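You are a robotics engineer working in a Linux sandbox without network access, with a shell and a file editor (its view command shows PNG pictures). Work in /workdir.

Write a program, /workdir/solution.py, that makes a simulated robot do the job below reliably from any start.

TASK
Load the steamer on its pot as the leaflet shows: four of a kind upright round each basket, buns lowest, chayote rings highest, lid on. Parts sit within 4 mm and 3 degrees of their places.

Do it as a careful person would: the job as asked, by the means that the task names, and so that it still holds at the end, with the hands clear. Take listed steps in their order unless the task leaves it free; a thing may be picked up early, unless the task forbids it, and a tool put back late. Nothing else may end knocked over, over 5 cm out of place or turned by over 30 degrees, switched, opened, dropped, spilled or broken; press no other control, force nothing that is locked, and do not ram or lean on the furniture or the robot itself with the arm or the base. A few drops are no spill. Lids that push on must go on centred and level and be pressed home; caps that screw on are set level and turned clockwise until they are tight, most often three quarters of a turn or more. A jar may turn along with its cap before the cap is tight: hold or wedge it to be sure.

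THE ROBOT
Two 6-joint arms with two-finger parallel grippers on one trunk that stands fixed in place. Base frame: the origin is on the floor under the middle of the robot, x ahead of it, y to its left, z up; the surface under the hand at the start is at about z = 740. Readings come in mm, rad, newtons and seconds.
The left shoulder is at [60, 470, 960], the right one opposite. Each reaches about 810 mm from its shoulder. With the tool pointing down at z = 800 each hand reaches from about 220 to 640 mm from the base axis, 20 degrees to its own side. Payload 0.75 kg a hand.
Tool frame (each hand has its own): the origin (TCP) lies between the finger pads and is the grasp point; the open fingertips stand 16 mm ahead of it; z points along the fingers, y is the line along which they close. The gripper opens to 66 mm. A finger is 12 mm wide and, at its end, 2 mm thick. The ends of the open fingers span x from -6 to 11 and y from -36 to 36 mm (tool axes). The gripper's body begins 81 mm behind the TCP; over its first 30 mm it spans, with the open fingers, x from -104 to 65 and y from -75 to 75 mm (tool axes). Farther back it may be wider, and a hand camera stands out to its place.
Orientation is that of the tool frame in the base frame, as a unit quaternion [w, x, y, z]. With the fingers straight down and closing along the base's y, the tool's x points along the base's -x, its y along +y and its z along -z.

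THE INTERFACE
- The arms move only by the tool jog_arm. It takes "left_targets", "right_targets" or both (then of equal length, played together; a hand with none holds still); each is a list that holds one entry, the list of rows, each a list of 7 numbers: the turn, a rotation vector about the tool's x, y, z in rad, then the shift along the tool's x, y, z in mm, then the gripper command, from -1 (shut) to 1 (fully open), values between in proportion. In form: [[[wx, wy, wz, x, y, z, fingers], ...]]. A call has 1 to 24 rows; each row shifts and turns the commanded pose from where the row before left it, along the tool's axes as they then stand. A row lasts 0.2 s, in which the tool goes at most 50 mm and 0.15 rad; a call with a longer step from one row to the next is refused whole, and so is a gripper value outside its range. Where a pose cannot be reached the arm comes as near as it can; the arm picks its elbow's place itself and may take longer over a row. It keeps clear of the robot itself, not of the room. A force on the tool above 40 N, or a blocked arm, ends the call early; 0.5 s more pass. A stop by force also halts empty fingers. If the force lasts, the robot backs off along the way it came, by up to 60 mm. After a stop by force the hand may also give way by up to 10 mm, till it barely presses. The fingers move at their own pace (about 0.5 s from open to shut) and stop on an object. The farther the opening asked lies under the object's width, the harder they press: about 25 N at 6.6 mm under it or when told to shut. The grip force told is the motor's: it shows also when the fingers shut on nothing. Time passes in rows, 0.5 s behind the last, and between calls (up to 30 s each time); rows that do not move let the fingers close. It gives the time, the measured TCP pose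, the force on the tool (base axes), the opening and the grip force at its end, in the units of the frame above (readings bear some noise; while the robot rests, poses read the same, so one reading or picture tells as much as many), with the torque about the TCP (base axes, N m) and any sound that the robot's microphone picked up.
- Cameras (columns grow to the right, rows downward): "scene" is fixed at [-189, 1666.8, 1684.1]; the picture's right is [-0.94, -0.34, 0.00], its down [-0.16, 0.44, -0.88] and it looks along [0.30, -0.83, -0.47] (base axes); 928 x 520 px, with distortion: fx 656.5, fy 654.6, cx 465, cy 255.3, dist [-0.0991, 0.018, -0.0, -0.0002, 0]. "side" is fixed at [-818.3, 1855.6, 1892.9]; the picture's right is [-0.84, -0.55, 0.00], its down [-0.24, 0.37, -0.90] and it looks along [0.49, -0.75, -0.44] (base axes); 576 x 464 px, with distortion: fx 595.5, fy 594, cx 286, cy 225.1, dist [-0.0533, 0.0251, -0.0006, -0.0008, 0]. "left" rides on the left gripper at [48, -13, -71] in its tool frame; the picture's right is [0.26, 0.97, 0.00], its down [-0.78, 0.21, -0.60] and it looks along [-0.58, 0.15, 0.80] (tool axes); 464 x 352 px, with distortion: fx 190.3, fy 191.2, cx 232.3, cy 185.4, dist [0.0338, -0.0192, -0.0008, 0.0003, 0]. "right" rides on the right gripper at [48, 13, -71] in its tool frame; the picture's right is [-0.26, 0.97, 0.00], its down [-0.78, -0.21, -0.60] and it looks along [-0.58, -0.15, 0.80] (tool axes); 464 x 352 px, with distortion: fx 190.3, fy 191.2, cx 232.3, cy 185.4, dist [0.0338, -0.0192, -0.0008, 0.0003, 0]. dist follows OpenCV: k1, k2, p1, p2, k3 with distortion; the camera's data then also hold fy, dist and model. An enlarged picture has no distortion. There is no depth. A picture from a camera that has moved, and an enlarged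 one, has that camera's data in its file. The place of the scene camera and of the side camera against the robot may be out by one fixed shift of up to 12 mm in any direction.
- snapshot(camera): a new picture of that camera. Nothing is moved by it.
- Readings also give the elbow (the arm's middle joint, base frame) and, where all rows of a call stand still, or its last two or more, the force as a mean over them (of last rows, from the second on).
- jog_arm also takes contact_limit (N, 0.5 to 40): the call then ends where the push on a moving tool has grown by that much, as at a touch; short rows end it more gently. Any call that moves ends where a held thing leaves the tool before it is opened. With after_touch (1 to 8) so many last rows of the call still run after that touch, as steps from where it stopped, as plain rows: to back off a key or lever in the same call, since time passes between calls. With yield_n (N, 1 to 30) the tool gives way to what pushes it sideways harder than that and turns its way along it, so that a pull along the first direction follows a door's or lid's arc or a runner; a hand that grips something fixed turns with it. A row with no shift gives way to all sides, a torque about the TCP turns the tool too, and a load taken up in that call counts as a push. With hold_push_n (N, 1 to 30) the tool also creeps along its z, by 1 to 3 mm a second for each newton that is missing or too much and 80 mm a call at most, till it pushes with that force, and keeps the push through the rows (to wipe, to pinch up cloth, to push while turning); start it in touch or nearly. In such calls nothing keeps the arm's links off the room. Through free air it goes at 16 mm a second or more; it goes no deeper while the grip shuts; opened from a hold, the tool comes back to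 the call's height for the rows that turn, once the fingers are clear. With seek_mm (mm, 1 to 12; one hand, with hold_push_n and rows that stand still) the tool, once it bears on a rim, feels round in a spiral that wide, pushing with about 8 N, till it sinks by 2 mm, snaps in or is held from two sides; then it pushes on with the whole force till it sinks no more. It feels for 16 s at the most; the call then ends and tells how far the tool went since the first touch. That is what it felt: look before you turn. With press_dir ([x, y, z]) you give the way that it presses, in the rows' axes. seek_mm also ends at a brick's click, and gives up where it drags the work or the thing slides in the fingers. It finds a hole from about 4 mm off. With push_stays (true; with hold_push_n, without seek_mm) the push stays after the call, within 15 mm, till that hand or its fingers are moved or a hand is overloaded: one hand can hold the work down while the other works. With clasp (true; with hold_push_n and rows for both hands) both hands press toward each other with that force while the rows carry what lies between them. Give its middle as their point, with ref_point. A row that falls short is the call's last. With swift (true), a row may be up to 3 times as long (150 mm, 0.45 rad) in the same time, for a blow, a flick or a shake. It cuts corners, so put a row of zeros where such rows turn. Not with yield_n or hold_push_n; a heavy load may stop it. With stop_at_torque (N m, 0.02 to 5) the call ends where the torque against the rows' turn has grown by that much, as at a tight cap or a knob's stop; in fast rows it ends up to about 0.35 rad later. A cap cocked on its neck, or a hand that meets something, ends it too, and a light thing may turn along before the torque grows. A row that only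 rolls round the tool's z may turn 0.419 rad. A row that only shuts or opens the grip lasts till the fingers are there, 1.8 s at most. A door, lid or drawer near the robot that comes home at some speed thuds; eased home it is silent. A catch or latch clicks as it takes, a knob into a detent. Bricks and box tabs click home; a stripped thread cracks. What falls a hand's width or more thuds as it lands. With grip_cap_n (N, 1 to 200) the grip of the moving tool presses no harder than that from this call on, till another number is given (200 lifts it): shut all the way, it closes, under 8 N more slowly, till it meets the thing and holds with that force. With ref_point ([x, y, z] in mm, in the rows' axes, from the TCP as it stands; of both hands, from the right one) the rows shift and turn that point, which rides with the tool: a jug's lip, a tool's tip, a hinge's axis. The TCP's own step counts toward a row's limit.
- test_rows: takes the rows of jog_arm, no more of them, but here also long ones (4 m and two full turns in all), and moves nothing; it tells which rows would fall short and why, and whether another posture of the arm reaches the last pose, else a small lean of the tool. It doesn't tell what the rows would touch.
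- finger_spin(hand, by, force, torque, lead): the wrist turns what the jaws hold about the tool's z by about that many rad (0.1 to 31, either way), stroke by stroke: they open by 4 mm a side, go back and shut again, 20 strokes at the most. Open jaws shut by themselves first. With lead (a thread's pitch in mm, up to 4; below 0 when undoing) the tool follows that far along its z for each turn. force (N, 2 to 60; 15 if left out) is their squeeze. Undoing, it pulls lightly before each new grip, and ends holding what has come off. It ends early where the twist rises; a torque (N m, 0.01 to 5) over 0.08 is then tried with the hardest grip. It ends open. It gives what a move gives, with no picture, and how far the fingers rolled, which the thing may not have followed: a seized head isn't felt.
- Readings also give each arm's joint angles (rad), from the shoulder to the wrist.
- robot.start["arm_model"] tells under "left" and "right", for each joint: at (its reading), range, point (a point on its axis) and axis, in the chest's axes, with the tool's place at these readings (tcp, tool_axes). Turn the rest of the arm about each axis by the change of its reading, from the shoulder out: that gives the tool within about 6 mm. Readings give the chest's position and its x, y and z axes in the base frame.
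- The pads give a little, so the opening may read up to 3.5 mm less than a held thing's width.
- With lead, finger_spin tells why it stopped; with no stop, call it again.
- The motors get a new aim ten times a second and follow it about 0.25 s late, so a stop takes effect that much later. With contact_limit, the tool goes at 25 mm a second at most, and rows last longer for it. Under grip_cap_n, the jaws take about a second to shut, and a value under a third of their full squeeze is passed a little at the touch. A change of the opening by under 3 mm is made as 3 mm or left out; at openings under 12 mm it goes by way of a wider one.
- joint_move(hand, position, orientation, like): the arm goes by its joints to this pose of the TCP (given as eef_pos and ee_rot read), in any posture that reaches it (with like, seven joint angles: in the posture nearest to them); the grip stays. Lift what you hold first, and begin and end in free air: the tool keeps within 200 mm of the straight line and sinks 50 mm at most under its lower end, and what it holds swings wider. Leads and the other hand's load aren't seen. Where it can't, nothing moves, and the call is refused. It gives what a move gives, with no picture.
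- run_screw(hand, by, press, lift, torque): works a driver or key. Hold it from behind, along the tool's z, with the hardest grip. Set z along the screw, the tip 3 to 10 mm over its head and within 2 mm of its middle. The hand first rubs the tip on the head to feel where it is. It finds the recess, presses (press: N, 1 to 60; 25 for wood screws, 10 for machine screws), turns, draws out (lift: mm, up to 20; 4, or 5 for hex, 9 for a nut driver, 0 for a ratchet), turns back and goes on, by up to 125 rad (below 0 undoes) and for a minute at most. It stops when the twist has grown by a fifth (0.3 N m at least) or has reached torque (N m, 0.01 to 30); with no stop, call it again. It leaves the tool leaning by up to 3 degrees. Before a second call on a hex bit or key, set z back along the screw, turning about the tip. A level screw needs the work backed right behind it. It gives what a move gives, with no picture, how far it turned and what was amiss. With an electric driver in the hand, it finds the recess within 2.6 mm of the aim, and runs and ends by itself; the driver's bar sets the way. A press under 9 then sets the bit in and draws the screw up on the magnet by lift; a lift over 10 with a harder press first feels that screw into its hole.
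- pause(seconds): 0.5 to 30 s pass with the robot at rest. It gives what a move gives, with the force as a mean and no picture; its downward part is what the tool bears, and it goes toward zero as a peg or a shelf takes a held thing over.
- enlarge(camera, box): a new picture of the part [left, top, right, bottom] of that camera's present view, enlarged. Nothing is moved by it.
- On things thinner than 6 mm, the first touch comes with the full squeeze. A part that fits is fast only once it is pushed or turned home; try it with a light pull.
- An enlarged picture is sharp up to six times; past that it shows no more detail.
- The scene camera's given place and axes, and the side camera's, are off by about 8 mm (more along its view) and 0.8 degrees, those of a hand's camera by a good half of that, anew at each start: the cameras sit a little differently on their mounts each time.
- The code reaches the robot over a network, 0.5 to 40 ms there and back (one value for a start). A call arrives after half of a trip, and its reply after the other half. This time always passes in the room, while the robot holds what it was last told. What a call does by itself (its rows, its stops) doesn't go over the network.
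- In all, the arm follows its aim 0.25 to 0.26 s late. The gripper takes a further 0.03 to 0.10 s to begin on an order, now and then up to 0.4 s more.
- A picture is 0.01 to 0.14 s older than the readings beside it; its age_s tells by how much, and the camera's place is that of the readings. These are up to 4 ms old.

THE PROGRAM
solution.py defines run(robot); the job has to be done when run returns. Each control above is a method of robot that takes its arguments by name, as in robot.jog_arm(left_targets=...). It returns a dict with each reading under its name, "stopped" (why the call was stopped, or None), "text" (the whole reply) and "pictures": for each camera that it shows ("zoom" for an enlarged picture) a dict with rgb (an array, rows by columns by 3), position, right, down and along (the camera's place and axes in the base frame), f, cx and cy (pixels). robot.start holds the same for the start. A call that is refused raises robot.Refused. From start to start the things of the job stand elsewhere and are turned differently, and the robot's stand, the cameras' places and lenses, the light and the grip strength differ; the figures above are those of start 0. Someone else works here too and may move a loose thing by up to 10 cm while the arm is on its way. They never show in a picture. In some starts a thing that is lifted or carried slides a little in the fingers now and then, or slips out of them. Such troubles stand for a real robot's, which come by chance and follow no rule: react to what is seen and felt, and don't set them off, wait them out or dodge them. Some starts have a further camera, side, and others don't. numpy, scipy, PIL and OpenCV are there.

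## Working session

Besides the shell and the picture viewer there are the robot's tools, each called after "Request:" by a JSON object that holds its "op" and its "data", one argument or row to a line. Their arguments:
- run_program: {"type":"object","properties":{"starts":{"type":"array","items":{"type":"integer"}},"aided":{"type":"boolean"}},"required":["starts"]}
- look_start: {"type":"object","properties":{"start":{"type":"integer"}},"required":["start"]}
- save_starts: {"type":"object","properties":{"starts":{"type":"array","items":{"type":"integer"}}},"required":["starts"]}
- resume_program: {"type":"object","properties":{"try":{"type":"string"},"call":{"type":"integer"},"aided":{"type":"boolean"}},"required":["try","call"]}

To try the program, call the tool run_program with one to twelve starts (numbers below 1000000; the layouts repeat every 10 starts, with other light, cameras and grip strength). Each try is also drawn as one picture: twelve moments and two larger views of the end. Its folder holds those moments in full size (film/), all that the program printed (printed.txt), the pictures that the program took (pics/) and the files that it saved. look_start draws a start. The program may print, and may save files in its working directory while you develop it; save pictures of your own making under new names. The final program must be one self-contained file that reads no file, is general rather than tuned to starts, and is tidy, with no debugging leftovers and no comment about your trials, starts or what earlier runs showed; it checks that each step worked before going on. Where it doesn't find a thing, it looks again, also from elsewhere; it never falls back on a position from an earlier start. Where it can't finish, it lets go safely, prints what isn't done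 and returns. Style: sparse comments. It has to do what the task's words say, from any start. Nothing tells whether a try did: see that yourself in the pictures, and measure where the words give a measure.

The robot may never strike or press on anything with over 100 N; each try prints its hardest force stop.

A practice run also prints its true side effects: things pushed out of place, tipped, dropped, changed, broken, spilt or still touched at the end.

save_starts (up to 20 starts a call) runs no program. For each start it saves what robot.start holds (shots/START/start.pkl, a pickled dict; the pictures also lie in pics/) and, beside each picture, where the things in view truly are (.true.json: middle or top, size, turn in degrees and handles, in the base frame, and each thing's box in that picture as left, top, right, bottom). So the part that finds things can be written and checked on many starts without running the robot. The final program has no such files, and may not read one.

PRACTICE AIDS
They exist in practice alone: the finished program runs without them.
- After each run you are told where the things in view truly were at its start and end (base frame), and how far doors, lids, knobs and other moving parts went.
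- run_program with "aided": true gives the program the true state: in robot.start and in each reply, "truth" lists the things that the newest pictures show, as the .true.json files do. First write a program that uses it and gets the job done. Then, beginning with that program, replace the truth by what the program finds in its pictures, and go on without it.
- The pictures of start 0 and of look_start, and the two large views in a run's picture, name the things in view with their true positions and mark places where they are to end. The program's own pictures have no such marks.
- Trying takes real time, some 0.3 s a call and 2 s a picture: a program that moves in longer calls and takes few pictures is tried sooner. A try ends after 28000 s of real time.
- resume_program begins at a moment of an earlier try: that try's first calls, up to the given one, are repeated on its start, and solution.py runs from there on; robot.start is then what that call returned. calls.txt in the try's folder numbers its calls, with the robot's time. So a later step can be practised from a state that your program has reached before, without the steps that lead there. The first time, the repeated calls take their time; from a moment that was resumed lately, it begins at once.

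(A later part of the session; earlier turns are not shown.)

```bash
cd /workdir; ls; ls dev runs; cat dev/base0.py dev/kin0.py dev/rim0.py dev/exp0.py
```

```text
dev
mosaic.py
pics
rect.py
runs
shots
solution.py
start0
tab.py
v
dev:
an1.py
an2.py
an3.py
an4.py
base0.py
exp0.py
kin0.py
rim0.py
truepose.py

runs:
002_start1
003_start0
004_start0
005_start0
006_start0
007_start0
007_start11
007_start24
007_start35
008_start0
008_start17
008_start21
import numpy as np, pickle, cv2, time
from scipy.spatial.transform import Rotation as Ro
np.set_printoptions(precision=2,suppress=True,linewidth=200)
def Rq(q): return Ro.from_quat([q[1],q[2],q[3],q[0]]).as_matrix()
def qR(R):
    q=Ro.from_matrix(R).as_quat(); return [float(q[3]),float(q[0]),float(q[1]),float(q[2])]
def rv(v): return Ro.from_rotvec(v).as_matrix()
def logR(R): return Ro.from_matrix(R).as_rotvec()
def Rz(a): return rv([0,0,a])
def Ry(a): return rv([0,a,0])
def Rx(a): return rv([a,0,0])
DOWN=np.diag([-1.,1,-1])
def tool(yaw,lean=0.): return Rz(yaw)@Ry(-lean)@DOWN
SH={'left':np.array([60,470,960.]),'right':np.array([60,-470,960.])}
def azim(h,p): return np.arctan2(p[1]-SH[h][1],p[0]-SH[h][0])
def pose(r,h): return np.array(r[h+'_eef_pos']),Rq(r[h+'_ee_rot'])
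UP=np.array([59.55,0,300]);FORE=300.;HAND=199.75
SG={'left':np.array([-1,1,1,-1,1,-1.]),'right':np.ones(6)}
def joints(r,h): 
    q=np.array(r[h+'_joint angles']); return q[[0,1,3,4,5,6]]*SG[h]
def fk(h,q,full=False):
    R1=Rz(q[0]);R2=R1@Ry(q[1]);e=SH[h]+R2@UP
    R3=R2@Ry(q[2]);w=e+R3@[0,0,FORE]
    R4=R3@Rz(q[3]);R5=R4@Ry(q[4]);R6=R5@Rz(q[5])
    p=w+R6@[0,0,HAND]
    if full:
        return p,R6,np.array([SH[h],SH[h],e,w,w,w]),np.array([[0,0,1],R1[:,1],R1[:,1],R3[:,2],R4[:,1],R5[:,2]])
    return p,R6
def ik(h,p,R):
    w=np.asarray(p)-HAND*R[:,2]-SH[h]
    q0=np.arctan2(w[1],w[0]);d=np.hypot(w[0],w[1]);L=np.linalg.norm(w);U=np.linalg.norm(UP);a0=np.arctan2(UP[0],UP[2])
    c=(L*L-U*U-FORE**2)/(2*U*FORE)
    if c>1: return None
    b=np.arccos(c)
    q1=np.arctan2(d,w[2])-np.arctan2(FORE*np.sin(b),U+FORE*np.cos(b))-a0;q2=b+a0
    M=(Rz(q0)@Ry(q1+q2)).T@R
    q4=np.arccos(np.clip(M[2,2],-1,1));q3=np.arctan2(M[1,2],M[0,2]);q5=np.arctan2(M[2,1],-M[2,0])
    return np.array([q0,q1,q2,q3,q4,q5])
from scipy.ndimage import map_coordinates, gaussian_filter1d
def sample(img,u):
    u=u.astype(np.float32);sh=u.shape[:-1]
    u=u.reshape(sh[0],-1,2)
    return cv2.remap(img,u[...,0],u[...,1],cv2.INTER_CUBIC,borderMode=cv2.BORDER_REPLICATE).reshape(*sh,-1)
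PH=np.linspace(0,2*np.pi,120,endpoint=False)
def circ(c,r): return np.asarray(c)+r*np.c_[np.cos(PH),np.sin(PH),0*PH]
def rim_edges(pic,img,bad,B,c,C,ro,ri,L,signed):
    X=(circ(C,ro)-c)@B.T
    ok=(X[:,2]>15)&(np.hypot(X[:,0],X[:,1])<1.55*X[:,2])
    uo=proj(pic,B,c,circ(C,ro));ui=proj(pic,B,c,circ(C,ri))
    t=np.roll(uo,-1,0)-np.roll(uo,1,0);n=np.c_[t[:,1],-t[:,0]];n/=np.linalg.norm(n,axis=1)[:,None]
    w=((uo-ui)*n).sum(1);n*=np.sign(w)[:,None];w=np.abs(w)
    H,W=img.shape[:2]
    for u in (uo,ui): ok&=(u[:,0]>3)&(u[:,1]>3)&(u[:,0]<W-4)&(u[:,1]<H-4)
    idx=np.where(ok)[0]
    idx=idx[~bad[uo[idx,1].astype(int),uo[idx,0].astype(int)]&~bad[ui[idx,1].astype(int),ui[idx,0].astype(int)]]
    if len(idx)<3: return None
    uo,ui,n,w=uo[idx],ui[idx],n[idx],w[idx]
    s=np.arange(-L-2,L+2.01,.25)
    po=sample(img,uo[:,None]+s[None,:,None]*n[:,None]);pi=sample(img,ui[:,None]+s[None,:,None]*n[:,None])
    go=gaussian_filter1d(po,2.5,axis=1,order=1)*4;gi=gaussian_filter1d(pi,2.5,axis=1,order=1)*4
    go=np.linalg.norm(go,axis=2)/1.7;gi=np.maximum(gi[...,:2].mean(2),0) if signed else np.linalg.norm(gi,axis=2)/1.7
    sc=np.sqrt(go+1e-3)*np.sqrt(gi+1e-3);sc[:,np.abs(s)>L]=0
    k=sc.argmax(1);out=[]
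    for g,u,tag in((go,uo,0),(gi,ui,1)):
        gg=np.where(np.abs(np.arange(len(s))[None]-k[:,None])<=5,g,-1);kk=gg.argmax(1).clip(1,len(s)-2);r=np.arange(len(kk))
        a,b,d=g[r,kk-1],g[r,kk],g[r,kk+1];good=(b>=a)&(b>=d)&(b>3)
        off=s[kk]+.25*.5*(a-d)/(a-2*b+d-1e-9)
        out.append((idx[good],(u+off[:,None]*n)[good],n[good],b[good],w[good]))
    return out
class A:
    def __init__(s,robot,h): s.r=robot;s.h=h;s.g=1.;s.q=None
    def jm(s,p,R):
        s.q=ik(s.h,p,R);s.last=s.r.joint_move(hand=s.h,position=list(map(float,p)),orientation=qR(R));return s.last
    def path(s,P,**k):
        p0,R0=fk(s.h,s.q);rows=[]
        for p1,R1 in P:
            rows.append([*map(float,logR(R0.T@R1)),*map(float,R0.T@(p1-p0)),s.g]);p0,R0=p1,R1
        for i in range(0,len(rows),24): s.last=s.r.jog_arm(**{s.h+'_targets':[rows[i:i+24]]},**k)
        s.q=ik(s.h,p0,R0);return s.last
    def goq(s,q1,v=25):
        q0=s.q;n=int(np.ceil(max(np.linalg.norm(fk(s.h,q1)[0]-fk(s.h,q0)[0])/v,np.abs(q1-q0).max()/.07,1)))+1
        u=np.arange(1,n+1)/n;u=u*u*(3-2*u)
        return s.path([fk(s.h,q0+(q1-q0)*k) for k in u])
    def line(s,p1,R1,v=20,**k):
        p0,R0=fk(s.h,s.q);w=logR(R0.T@R1);p1=np.array(p1,float)
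        n=int(np.ceil(max(np.linalg.norm(p1-p0)/v,np.linalg.norm(w)/.07,1)))+1
        u=np.arange(1,n+1)/n;u=u*u*(3-2*u)
        return s.path([(p0+(p1-p0)*k,R0@rv(w*k)) for k in u],**k)
    def grip(s,g,**k):
        s.g=float(g);return s.path([fk(s.h,s.q)],**k)
def zoom_at(robot,cam,pic,P,half):
    X=np.array([pic['right'],pic['down'],pic['along']])@(P-pic['position']);x,y=X[:2]/X[2];r2=x*x+y*y
    f=1+pic['dist'][0]*r2+pic['dist'][1]*r2*r2;u=pic['f']*x*f+pic['cx'];v=pic['f']*y*f+pic['cy'];H,W=pic['rgb'].shape[:2]
    a=half*pic['f']/X[2]
    return robot.enlarge(camera=cam,box=[int(max(0,u-a)),int(max(0,v-a)),int(min(W,u+a)),int(min(H,v+a))])['pictures']['zoom']
```

```bash
cd /workdir; cat dev/an3.py dev/an4.py dev/truepose.py; cat solution.py | tail -80
```

```text
exec(open('/tmp/lib.py').read())
import sys
def fit(pic,circles,x,show=None):
    B0=np.array([pic['right'],pic['down'],pic['along']]);c0=np.array(pic['position'])
    img=pic['rgb'].astype(np.float32);bad=BAD
    if x is None:
        g=cv2.GaussianBlur(img[...,1],(0,0),1)-cv2.GaussianBlur(img[...,1],(0,0),4);g=np.clip(g,-8,15)*(img[...,0]-img[...,2]>50);g[bad]=0
        P=np.concatenate([circ(C,72.5) for C,_,_,sg in circles if sg]);P=P[((P-c0)@B0[2])>.6*np.linalg.norm(P-c0,axis=1)]
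        best=(-1e9,)
        gp=np.pad(g,200)
        for rz in np.radians(np.arange(-5,5.1,1.25)):
          for rx in np.radians(np.arange(-6,6.1,.6)):
            for ry in np.radians(np.arange(-6,6.1,.6)):
                w=B0.T@[rx,ry,rz];u=np.round(proj(pic,B0@rv(w).T,c0,P)).astype(int)+200
                sc=gp[u[:,1].clip(0,751),u[:,0].clip(0,863)].sum()
                if sc>best[0]: best=(sc,w)
        x=np.r_[best[1],0,0,0]
    x=np.r_[x[:6],np.zeros(4)]
    for L in (7,4,2,1.5):
        B=B0@rv(x[:3]).T;E=[]
        for C,ro,ri,sg in circles:
            o=rim_edges(pic,img,bad,B,c0+x[3:6],C,ro,ri,L,sg)
            if o is None: continue
            for k,(r,(idx,u,n,b,w)) in enumerate(zip((ro,ri),o)):
                E.append((circ(C,r)[idx],circ([0,0,0],1)[idx],np.full(len(idx),k+(0 if sg else 2)),u,n,np.minimum(b/10,1)))
        P,D,K,U,N,Wt=[np.concatenate(z) for z in zip(*E)]
        f=lambda x:np.r_[((proj(pic,B0@rv(x[:3]).T,c0+x[3:6],P+D*x[6:][K][:,None])-U)*N).sum(1)*Wt,x[3:6]/40,x[6:]*[10,1,10,1]]
        r=least_squares(f,x,loss='cauchy',f_scale=L/5,x_scale=[.01]*3+[3]*7);x=r.x
    cov=np.linalg.inv(r.jac.T@r.jac)*.4**2
    if show is not None:
        im=cv2.resize(pic['rgb'],None,fx=2,fy=2)
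        for u,e in zip(U,r.fun): cv2.circle(im,tuple(np.round(u*2+.5).astype(int)),1,(0,255,0) if abs(e)<.5 else (255,0,0),-1)
        show.append(im)
    return x,np.mean(np.abs(r.fun)<.5),len(U),np.sqrt(np.diag(cov)),cov[:6,:6]
OUT={};show=[]
for s in (0,21):
    L=pickle.load(open(f'runs/008_start{s}/log.pkl','rb'));T=L[0]['pic']['truth']
    st=np.array([e['pic']['pictures']['left']['rgb'] for e in L[43:]]).astype(float)
    BAD=cv2.dilate((np.percentile(st.max(3),90,axis=0)<125).astype(np.uint8),np.ones((7,7)))>0
    circles=[(np.array([*t['centre'][:2],t['foot_top_z'][1]]),*((75,70,True) if 'basket' in t['name'] else (77,69,False))) for t in T if 'small' in t['name']]
    OUT[s]=[];x=None
    for i,e in enumerate(L):
        pic=e['pic']['pictures']['left']
        x,inl,n,sd,cov=fit(pic,circles,x if 0<i<43 else None,show if i in(0,50) else None)
        p,R=pose(e['r'],'left');q=joints(e['r'],'left');Ra=Rz(q[0]).T
        dt=x[3:6]+(rv(x[:3])-np.eye(3))@(p-pic['position'])
        OUT[s].append(dict(x=x[:6],cov=cov,inl=inl,n=n,q=q,qc=e['qc'],r=e['r'],tag=e['tag'],B=np.array([pic['right'],pic['down'],pic['along']]),c=pic['position']))
        if s==0: print(e['tag'],q,'rot',np.degrees(Ra@x[:3]),'tcp',np.round(Ra@dt,1),'%.2f'%inl,n,'%.2f'%sd[3:6].max(),np.round(x[[7,9]],1))
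pickle.dump(OUT,open('/tmp/OUT.pkl','wb'))
cv2.imwrite('v/a.png',np.vstack([np.hstack(show[:2]),np.hstack(show[2:])])[...,::-1])
exec(open('/tmp/lib.py').read())
OUT=pickle.load(open('/tmp/OUT.pkl','rb'))
h='left'
def feats(o,names):
    p,R=pose(o['r'],h);q=ik(h,p,R);_,_,pts,ax=fk(h,q,True);c=o['c'];g=np.array([0,0,-1.])
    rot=lambda a,pt:np.r_[a,np.cross(a,c-pt)]
    tr=lambda a:np.r_[0,0,0,a]
    F={}
    for i,k in enumerate('xyz'):
        e=np.eye(3)[i];F['bR'+k]=rot(e,SH[h]-[0,0,100])/1000;F['bT'+k]=tr(e);F['cR'+k]=rot(R[:,i],c)/1000;F['cT'+k]=tr(R[:,i])
    for j in range(6):
        F[f'o{j}']=rot(ax[j],pts[j])/1000
        F[f'k{j}']=rot(ax[j],pts[j])/1000*q[j]
        F[f's{j}']=rot(ax[j],pts[j])/1000*np.sin(q[j]);F[f'c{j}']=rot(ax[j],pts[j])/1000*np.cos(q[j])
        coms=[(.8,(pts[1]+pts[2])/2,1),(.7,(pts[2]+pts[3])/2,2),(.8,pts[3]+R@[-8,0,90],5)]
        tau=sum(m*np.cross(x-pts[j],g)@ax[j]*.00981 for m,x,l in coms if l>=j)
        F[f'g{j}']=rot(ax[j],pts[j])/1000*tau
        F[f'b{j}']=rot(ax[j],pts[j])/1000*np.tanh(tau/.03)
    F['Lu']=tr((pts[2]-pts[1])/306);F['Lf']=tr(ax[3])
    return np.array([F[n] for n in names]).T
def fit(O,names,verbose=True):
    A=[];b=[];raw=[]
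    for o in O:
        if o['inl']<.8: continue
        C=o['cov']+np.diag([3e-4]*3+[.15]*3)**2;Wm=np.linalg.inv(np.linalg.cholesky(C));f=feats(o,names)
        A.append(Wm@f);b.append(Wm@o['x']);raw.append((f,o['x']))
    A=np.vstack(A);b=np.concatenate(b);H=A.T@A+np.eye(len(names))/50**2
    x=np.linalg.solve(H,A.T@b);sd=np.sqrt(np.diag(np.linalg.inv(H)))
    e=np.array([f@x-y for f,y in raw])
    if verbose: print(' chi %.2f'%np.sqrt(np.mean((A@x-b)**2)),'rot mrad',e[:,:3].std(0)*1000,'mm',e[:,3:].std(0),'\n   ',' '.join(f'{n}={v:.1f}({s:.1f})' for n,v,s in zip(names,x,sd)))
    return np.sum((A@x-b)**2)
cam=['cRx','cRy','cRz','cTx','cTy','cTz'];off=[f'o{j}' for j in range(5)]
extra=['bRx','bRy','bTx','bTy','bTz','Lu','Lf']+[k+str(j) for k in 'kscgb' for j in range(6) if not(k in'gb' and j==0)]
for s in OUT:
    O=OUT[s][:1]+OUT[s][1:43:3]+OUT[s][43:]
    names=cam+off;print(s);fit(O,names)
    for it in range(6):
        sc=sorted((fit(O,names+[e],False),e) for e in extra if e not in names);print([(round(a),b) for a,b in sc[:4]])
        names=names+[sc[0][1]]
    fit(O,names)
from scipy.optimize import least_squares
def proj(pic,B,c,P):
    X=(P-c)@B.T;x=X[...,0]/X[...,2];y=X[...,1]/X[...,2]
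    if 'dist' in pic:
        k1,k2,p1,p2,k3=pic['dist'];r2=x*x+y*y;f=1+k1*r2+k2*r2*r2
        x,y=x*f+2*p1*x*y+p2*(r2+2*x*x),y*f+p1*(r2+2*y*y)+2*p2*x*y
    return np.stack([pic['f']*x+pic['cx'],pic.get('fy',pic['f'])*y+pic['cy']],-1)
TH=np.linspace(0,2*np.pi,32,endpoint=False)
def shape(t):
    c=np.array(t['centre']);n=t['name']
    def ring(r,z): return c+np.c_[r*np.cos(TH),r*np.sin(TH),0*TH+z]
    if 'dumpling' in n: return np.r_[ring(14,-16),ring(15,11),ring(2,16)]
    if 'chayote' in n: return np.r_[ring(16,-13.5),ring(16.5,9),ring(2,13.5)]
    if 'bun' in n: return np.r_[ring(14,-15),ring(17,-9),ring(16,0),ring(11,7),ring(3,15)]
def blobs(rgb):
    hsv=cv2.cvtColor(rgb.astype(np.float32)/255,cv2.COLOR_RGB2HSV);H,S,V=hsv[...,0],hsv[...,1],hsv[...,2]
    out=[]
    for kind,m in dict(chayote=(H>58)&(H<120)&(S>.3)&(V>.15),dumpling=(H>34)&(H<56)&(S>.55)&(V>.25),bun=(S<.3)&(V>.58)).items():
        m=cv2.morphologyEx(m.astype(np.uint8),cv2.MORPH_CLOSE,np.ones((3,3)))
        for c in cv2.findContours(m,cv2.RETR_EXTERNAL,cv2.CHAIN_APPROX_NONE)[0]:
            hl=cv2.convexHull(c);M=cv2.moments(hl)
            x,y,w,hh=cv2.boundingRect(c)
            if M['m00']<60 or M['m00']>6000 or x<2 or y<2 or x+w>462 or y+hh>350: continue
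            out.append((kind,np.array([M['m10'],M['m01']])/M['m00'],M['m00']+cv2.arcLength(hl,True)/2))
    return out
def cen(u):
    M=cv2.moments(cv2.convexHull(u.astype(np.float32)));return np.array([M['m10'],M['m01']])/M['m00'],M['m00']
def match(pic,truth,B,c,gate):
    bl=blobs(pic['rgb']);M=[]
    for t in truth:
        s=shape(t)
        if s is None or t['tilt'] or ((s-c)@B[2]).min()<30: continue
        X=(np.array(t['centre'])-c)@B.T
        if np.hypot(X[0],X[1])>1.45*X[2]: continue
        u,a=cen(proj(pic,B,c,s))
        b=[(np.linalg.norm(b[1]-u),b[1]) for b in bl if b[0] in t['name'] and .8<b[2]/a<1.2]
        if b and min(x[0] for x in b)<gate: M.append((s,min(b,key=lambda x:x[0])[1],np.array(t['centre'])))
    return M
def truepose(pic,truth):
    B0=np.array([pic['right'],pic['down'],pic['along']]);c0=np.array(pic['position'])
    x=np.zeros(6)
    for gate in (25,4):
        B=B0@rv(x[:3]).T;M=match(pic,truth,B,c0+x[3:],gate)
        if len(M)<4: return
        for it in range(2):
            B=B0@rv(x[:3]).T
            P=np.array([m[2] for m in M]);U=np.array([m[1]-cen(proj(pic,B,c0+x[3:],m[0]))[0] for m in M])+proj(pic,B,c0+x[3:],P)
            r=least_squares(lambda x:np.r_[(proj(pic,B0@rv(x[:3]).T,c0+x[3:],P)-U).ravel(),x[3:]/30],x,loss='soft_l1',f_scale=.7,x_scale=[.01]*3+[3]*3);x=r.x
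    cov=np.linalg.inv(r.jac.T@r.jac)*.5**2
    return rv(r.x[:3])@B0.T,c0+r.x[3:],r.x,np.sqrt(np.mean(r.fun**2)),len(M),np.sqrt(np.diag(cov)),P,U
def ik(h,p,R):
    w=np.asarray(p)-HAND*R[:,2]-SH[h]
    q0=np.arctan2(w[1],w[0]);d=np.hypot(w[0],w[1]);L=np.linalg.norm(w);U=np.linalg.norm(UP);a0=np.arctan2(UP[0],UP[2])
    c=(L*L-U*U-FORE**2)/(2*U*FORE)
    if c>1: return None
    b=np.arccos(c)
    q1=np.arctan2(d,w[2])-np.arctan2(FORE*np.sin(b),U+FORE*np.cos(b))-a0;q2=b+a0
    M=(Rz(q0)@Ry(q1+q2)).T@R
    q4=np.arccos(np.clip(M[2,2],-1,1));q3=np.arctan2(M[1,2],M[0,2]);q5=np.arctan2(M[2,1],-M[2,0])
    return np.array([q0,q1,q2,q3,q4,q5])
class A:
    def __init__(s,robot,h): s.r=robot;s.h=h;s.g=1.;s.q=None
    def jm(s,p,R):
        s.q=ik(s.h,p,R);s.last=s.r.joint_move(hand=s.h,position=list(map(float,p)),orientation=qR(R));return s.last
    def path(s,P,**k):
        p0,R0=fk(s.h,s.q);rows=[]
        for p1,R1 in P:
            rows.append([*map(float,logR(R0.T@R1)),*map(float,R0.T@(p1-p0)),s.g]);p0,R0=p1,R1
        for i in range(0,len(rows),24): s.last=s.r.jog_arm(**{s.h+'_targets':[rows[i:i+24]]},**k)
        s.q=ik(s.h,p0,R0);return s.last
    def goq(s,q1,v=25):
        q0=s.q;n=int(np.ceil(max(np.linalg.norm(fk(s.h,q1)[0]-fk(s.h,q0)[0])/v,np.abs(q1-q0).max()/.07,1)))+1
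        u=np.arange(1,n+1)/n;u=u*u*(3-2*u)
        return s.path([fk(s.h,q0+(q1-q0)*k) for k in u])
    def line(s,p1,R1,v=20,**k):
        p0,R0=fk(s.h,s.q);w=logR(R0.T@R1);p1=np.array(p1,float)
        n=int(np.ceil(max(np.linalg.norm(p1-p0)/v,np.linalg.norm(w)/.07,1)))+1
        u=np.arange(1,n+1)/n;u=u*u*(3-2*u)
        return s.path([(p0+(p1-p0)*k,R0@rv(w*k)) for k in u],**k)
    def grip(s,g,**k):
        s.g=float(g);return s.path([fk(s.h,s.q)],**k)
def zoom_at(robot,cam,pic,P,half):
    X=np.array([pic['right'],pic['down'],pic['along']])@(P-pic['position']);x,y=X[:2]/X[2];r2=x*x+y*y
    f=1+pic['dist'][0]*r2+pic['dist'][1]*r2*r2;u=pic['f']*x*f+pic['cx'];v=pic['f']*y*f+pic['cy'];H,W=pic['rgb'].shape[:2]
    a=half*pic['f']/X[2]
    return robot.enlarge(camera=cam,box=[int(max(0,u-a)),int(max(0,v-a)),int(min(W,u+a)),int(min(H,v+a))])['pictures']['zoom']
def run(robot):
    rng=np.random.default_rng(int(robot.start['left_eef_pos'][0]*10))
    T=robot.start['truth'];bk=[np.array(t['centre']) for t in T if 'basket' in t['name']]
    h='left';a=A(robot,h);log=[];geo={}
    sc=robot.start['pictures']['scene']
    def strip(r): return {k:v for k,v in r.items() if k not in('text',)}
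    def shot(tag):
        r=robot.pause(seconds=.5);log.append(dict(tag=tag,h=h,qc=a.q,r=strip(r),pic=strip(robot.snapshot(camera=h))))
    mid=np.mean(bk,0)+[20,-20,0]
    p=mid+[-10,0,210];a.jm(p,tool(azim(h,p),-.3));q0=a.q.copy();shot('base')
    for j in range(6):
        for d in (.08,.04,0,-.04,-.08,-.04,0):
            q=q0.copy();q[j]+=d;a.goq(q);shot(f'j{j}')
    for i in range(40):
        while 1:
            yaw=rng.uniform(-2.2,1.2);lean=rng.uniform(-.6,.7);R=tool(yaw,lean)
            p=mid+[0,0,28]+rng.normal(0,25,3)*[1,1,0]-R@[48,-13,-71]-R@[-.35,.1,.93]*rng.uniform(240,340)
            q=ik(h,p,R)
            if q is not None and p[2]>900 and p[0]>230 and p[1]>60 and q[2]>.45 and 0.4<q[4]<2.1 and abs(q[3])<1.3 and abs(q[5])<2.5 and q[2]<2.7 and min(fk(h,a.q+(q-a.q)*u)[0][2] for u in np.linspace(0,1,9))>880: break
        a.goq(q);shot('rand')
    pickle.dump(log,open('log.pkl','wb'))
    p=np.array([420,400,960.]);v=p-sc['position'];v/=np.linalg.norm(v)
    b=min(bk,key=lambda c:c[0]+c[1]*.5)
    a.goq(ik(h,p,tool(0)))
    for g in (1,0,-1):
        a.grip(g);robot.pause(seconds=.5);geo[f'own{g}']=robot.snapshot(camera=h)['pictures'][h]
    a.grip(1)
    d=np.array([0,1.,0]);R=tool(0);a.line(b+d*72+[0,0,100],R);a.line(b+d*72+[0,0,22],R)
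    geo['pre']=robot.snapshot(camera=h)['pictures'][h]
    r=a.grip(-1);print(r['text'])
    r=a.line(b+d*72+[0,0,200],R);print(r['left_gripper_width'],[t for t in r.get('truth',[]) if 'basket' in t['name']])
    r=robot.snapshot(camera=h);geo['held']=r['pictures'][h];print([t for t in r['truth'] if 'basket' in t['name']],a.last['left_eef_pos'],a.last['left_ee_rot'])
    c=b+[0,0,178]
    rr=A(robot,'right');pp=np.array([c[0]+20,-90,940.]);rr.jm(pp,tool(np.pi/2,.85));robot.pause(seconds=.5)
    pic=robot.snapshot(camera='right')['pictures']['right'];geo['r']=pic
    geo['rz']=zoom_at(robot,'right',pic,c,90)
    a.line(b+d*72+[0,0,330],R)
    geo['rz2']=zoom_at(robot,'right',pic,c+[0,0,130],80)
    a.line(b+d*72+[0,0,20],R);a.grip(1);a.line(b+d*72+[0,0,150],R)
    p=np.array([pp[0],220,940.])
    for k,yaw in enumerate((0,-np.pi/2)):
        a.line(p,tool(yaw));robot.pause(seconds=.5);geo[f'f{k}']=zoom_at(robot,'right',pic,p+[0,0,60],100);geo[f'f{k}']['r']=strip(a.last)
        geo[f't{k}']=zoom_at(robot,'right',pic,p+[0,0,15],45)
    pickle.dump(geo,open('geo.pkl','wb'))
```

View /workdir/start0/pics/000_scene.png

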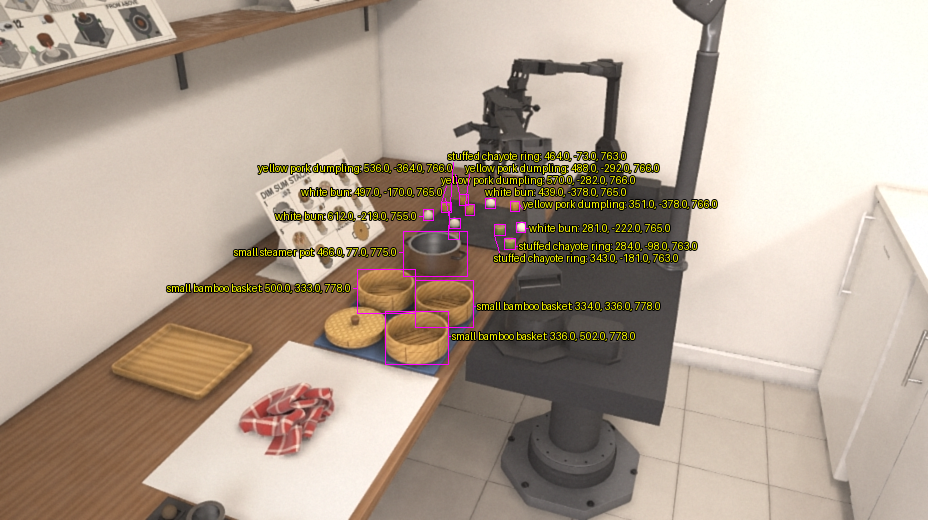

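```bash
cd /workdir; ls -la v | tail -50; ls runs/003_start0 runs/004_start0 runs/005_start0 runs/006_start0 runs/008_start0; ls runs/003_start0/pics runs/004_start0/pics | head -60; cat tab.py | head -30
```

```text
total 12892
drwxr-xr-x 2 agent agent    4096 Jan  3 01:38 .
drwxr-xr-x 8 agent agent    4096 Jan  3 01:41 ..
-rw-r--r-- 1 agent agent 1144064 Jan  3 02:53 a.png
-rw-r--r-- 1 agent agent 2804959 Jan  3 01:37 b.png
-rw-r--r-- 1 agent agent 2539436 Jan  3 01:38 mosaic.png
-rw-r--r-- 1 agent agent 3660757 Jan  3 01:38 rect.png
-rw-r--r-- 1 agent agent 3038380 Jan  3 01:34 scenes.png
runs/003_start0:
bask.png
basket.png
calls.txt
film
film.png
food.png
leaf_l.png
leaf_s.png
pics
pot.png
printed.txt
solution.py

runs/004_start0:
calls.txt
film
film.png
full.png
pics
printed.txt
solution.py
z00.png
z01.png
z02.png
z03.png
z04.png
z05.png
z06.png
z07.png
z08.png
z09.png
z10.png
z11.png
z12.png
z13.png
z14.png

runs/005_start0:
calls.txt
film
film.png
full.png
pics
pics.pkl
printed.txt
solution.py

runs/006_start0:
calls.txt
film
film.png
pics
printed.txt
solution.py

runs/008_start0:
calls.txt
film
film.png
geo.pkl
log.pkl
pics
printed.txt
solution.py
runs/003_start0/pics:
000_left.json
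000_left.png
000_right.json
000_right.png
000_scene.json
000_scene.png
000_side.json
000_side.png
001_zoom.json
001_zoom.png
002_zoom.json
002_zoom.png
003_zoom.json
003_zoom.png
004_zoom.json
004_zoom.png
005_zoom.json
005_zoom.png
006_zoom.json
006_zoom.png
007_left.json
007_left.png

runs/004_start0/pics:
000_left.json
000_left.png
000_right.json
000_right.png
000_scene.json
000_scene.png
000_side.json
000_side.png
003_left.json
003_left.png
004_zoom.json
004_zoom.png
005_zoom.json
005_zoom.png
006_zoom.json
006_zoom.png
007_zoom.json
007_zoom.png
008_zoom.json
008_zoom.png
009_zoom.json
009_zoom.png
010_zoom.json
010_zoom.png
011_zoom.json
011_zoom.png
012_zoom.json
012_zoom.png
013_zoom.json
013_zoom.png
014_zoom.json
014_zoom.png
015_zoom.json
015_zoom.png
016_zoom.json
import json,glob,pickle
for s in range(20):
    th={}
    for f in glob.glob(f'shots/{s}/pics/*.true.json'):
        for t in json.load(open(f))['things']:
            th[(t['name'],tuple(t['centre']))]=t
    d=pickle.load(open(f'shots/{s}/start.pkl','rb'))
    print('start',s,list(d['pictures']),d['left_eef_pos'],d['right_eef_pos'],d['chest position'],d['chest axes'][0], d['pictures']['scene']['position'],d['pictures']['left']['f'])
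    if s<11:
      for k in sorted(th):
        t=th[k]; print('   ',t['name'],t['centre'],t['size'],t['yaw'],t['tilt'],t['foot_top_z'], {k:v for k,v in t.items() if k not in('name','centre','size','yaw','tilt','foot_top_z','box')})
```

```bash
cd /workdir; python3 -c "
import cv2,numpy as np
rows=[]
for s in range(0,12,3):
    rows.append(np.hstack([cv2.imread(f'shots/{s+k}/pics/000_{h}.png') for k in (0,1) for h in ('left','right')]))
cv2.imwrite('v/a.png',np.vstack(rows))
" ; ls shots/0 shots/0/pics
```

```text
shots/0:
pics
start.pkl

shots/0/pics:
000_left.json
000_left.png
000_left.true.json
000_right.json
000_right.png
000_right.true.json
000_scene.json
000_scene.png
000_scene.true.json
000_side.json
000_side.png
000_side.true.json
```

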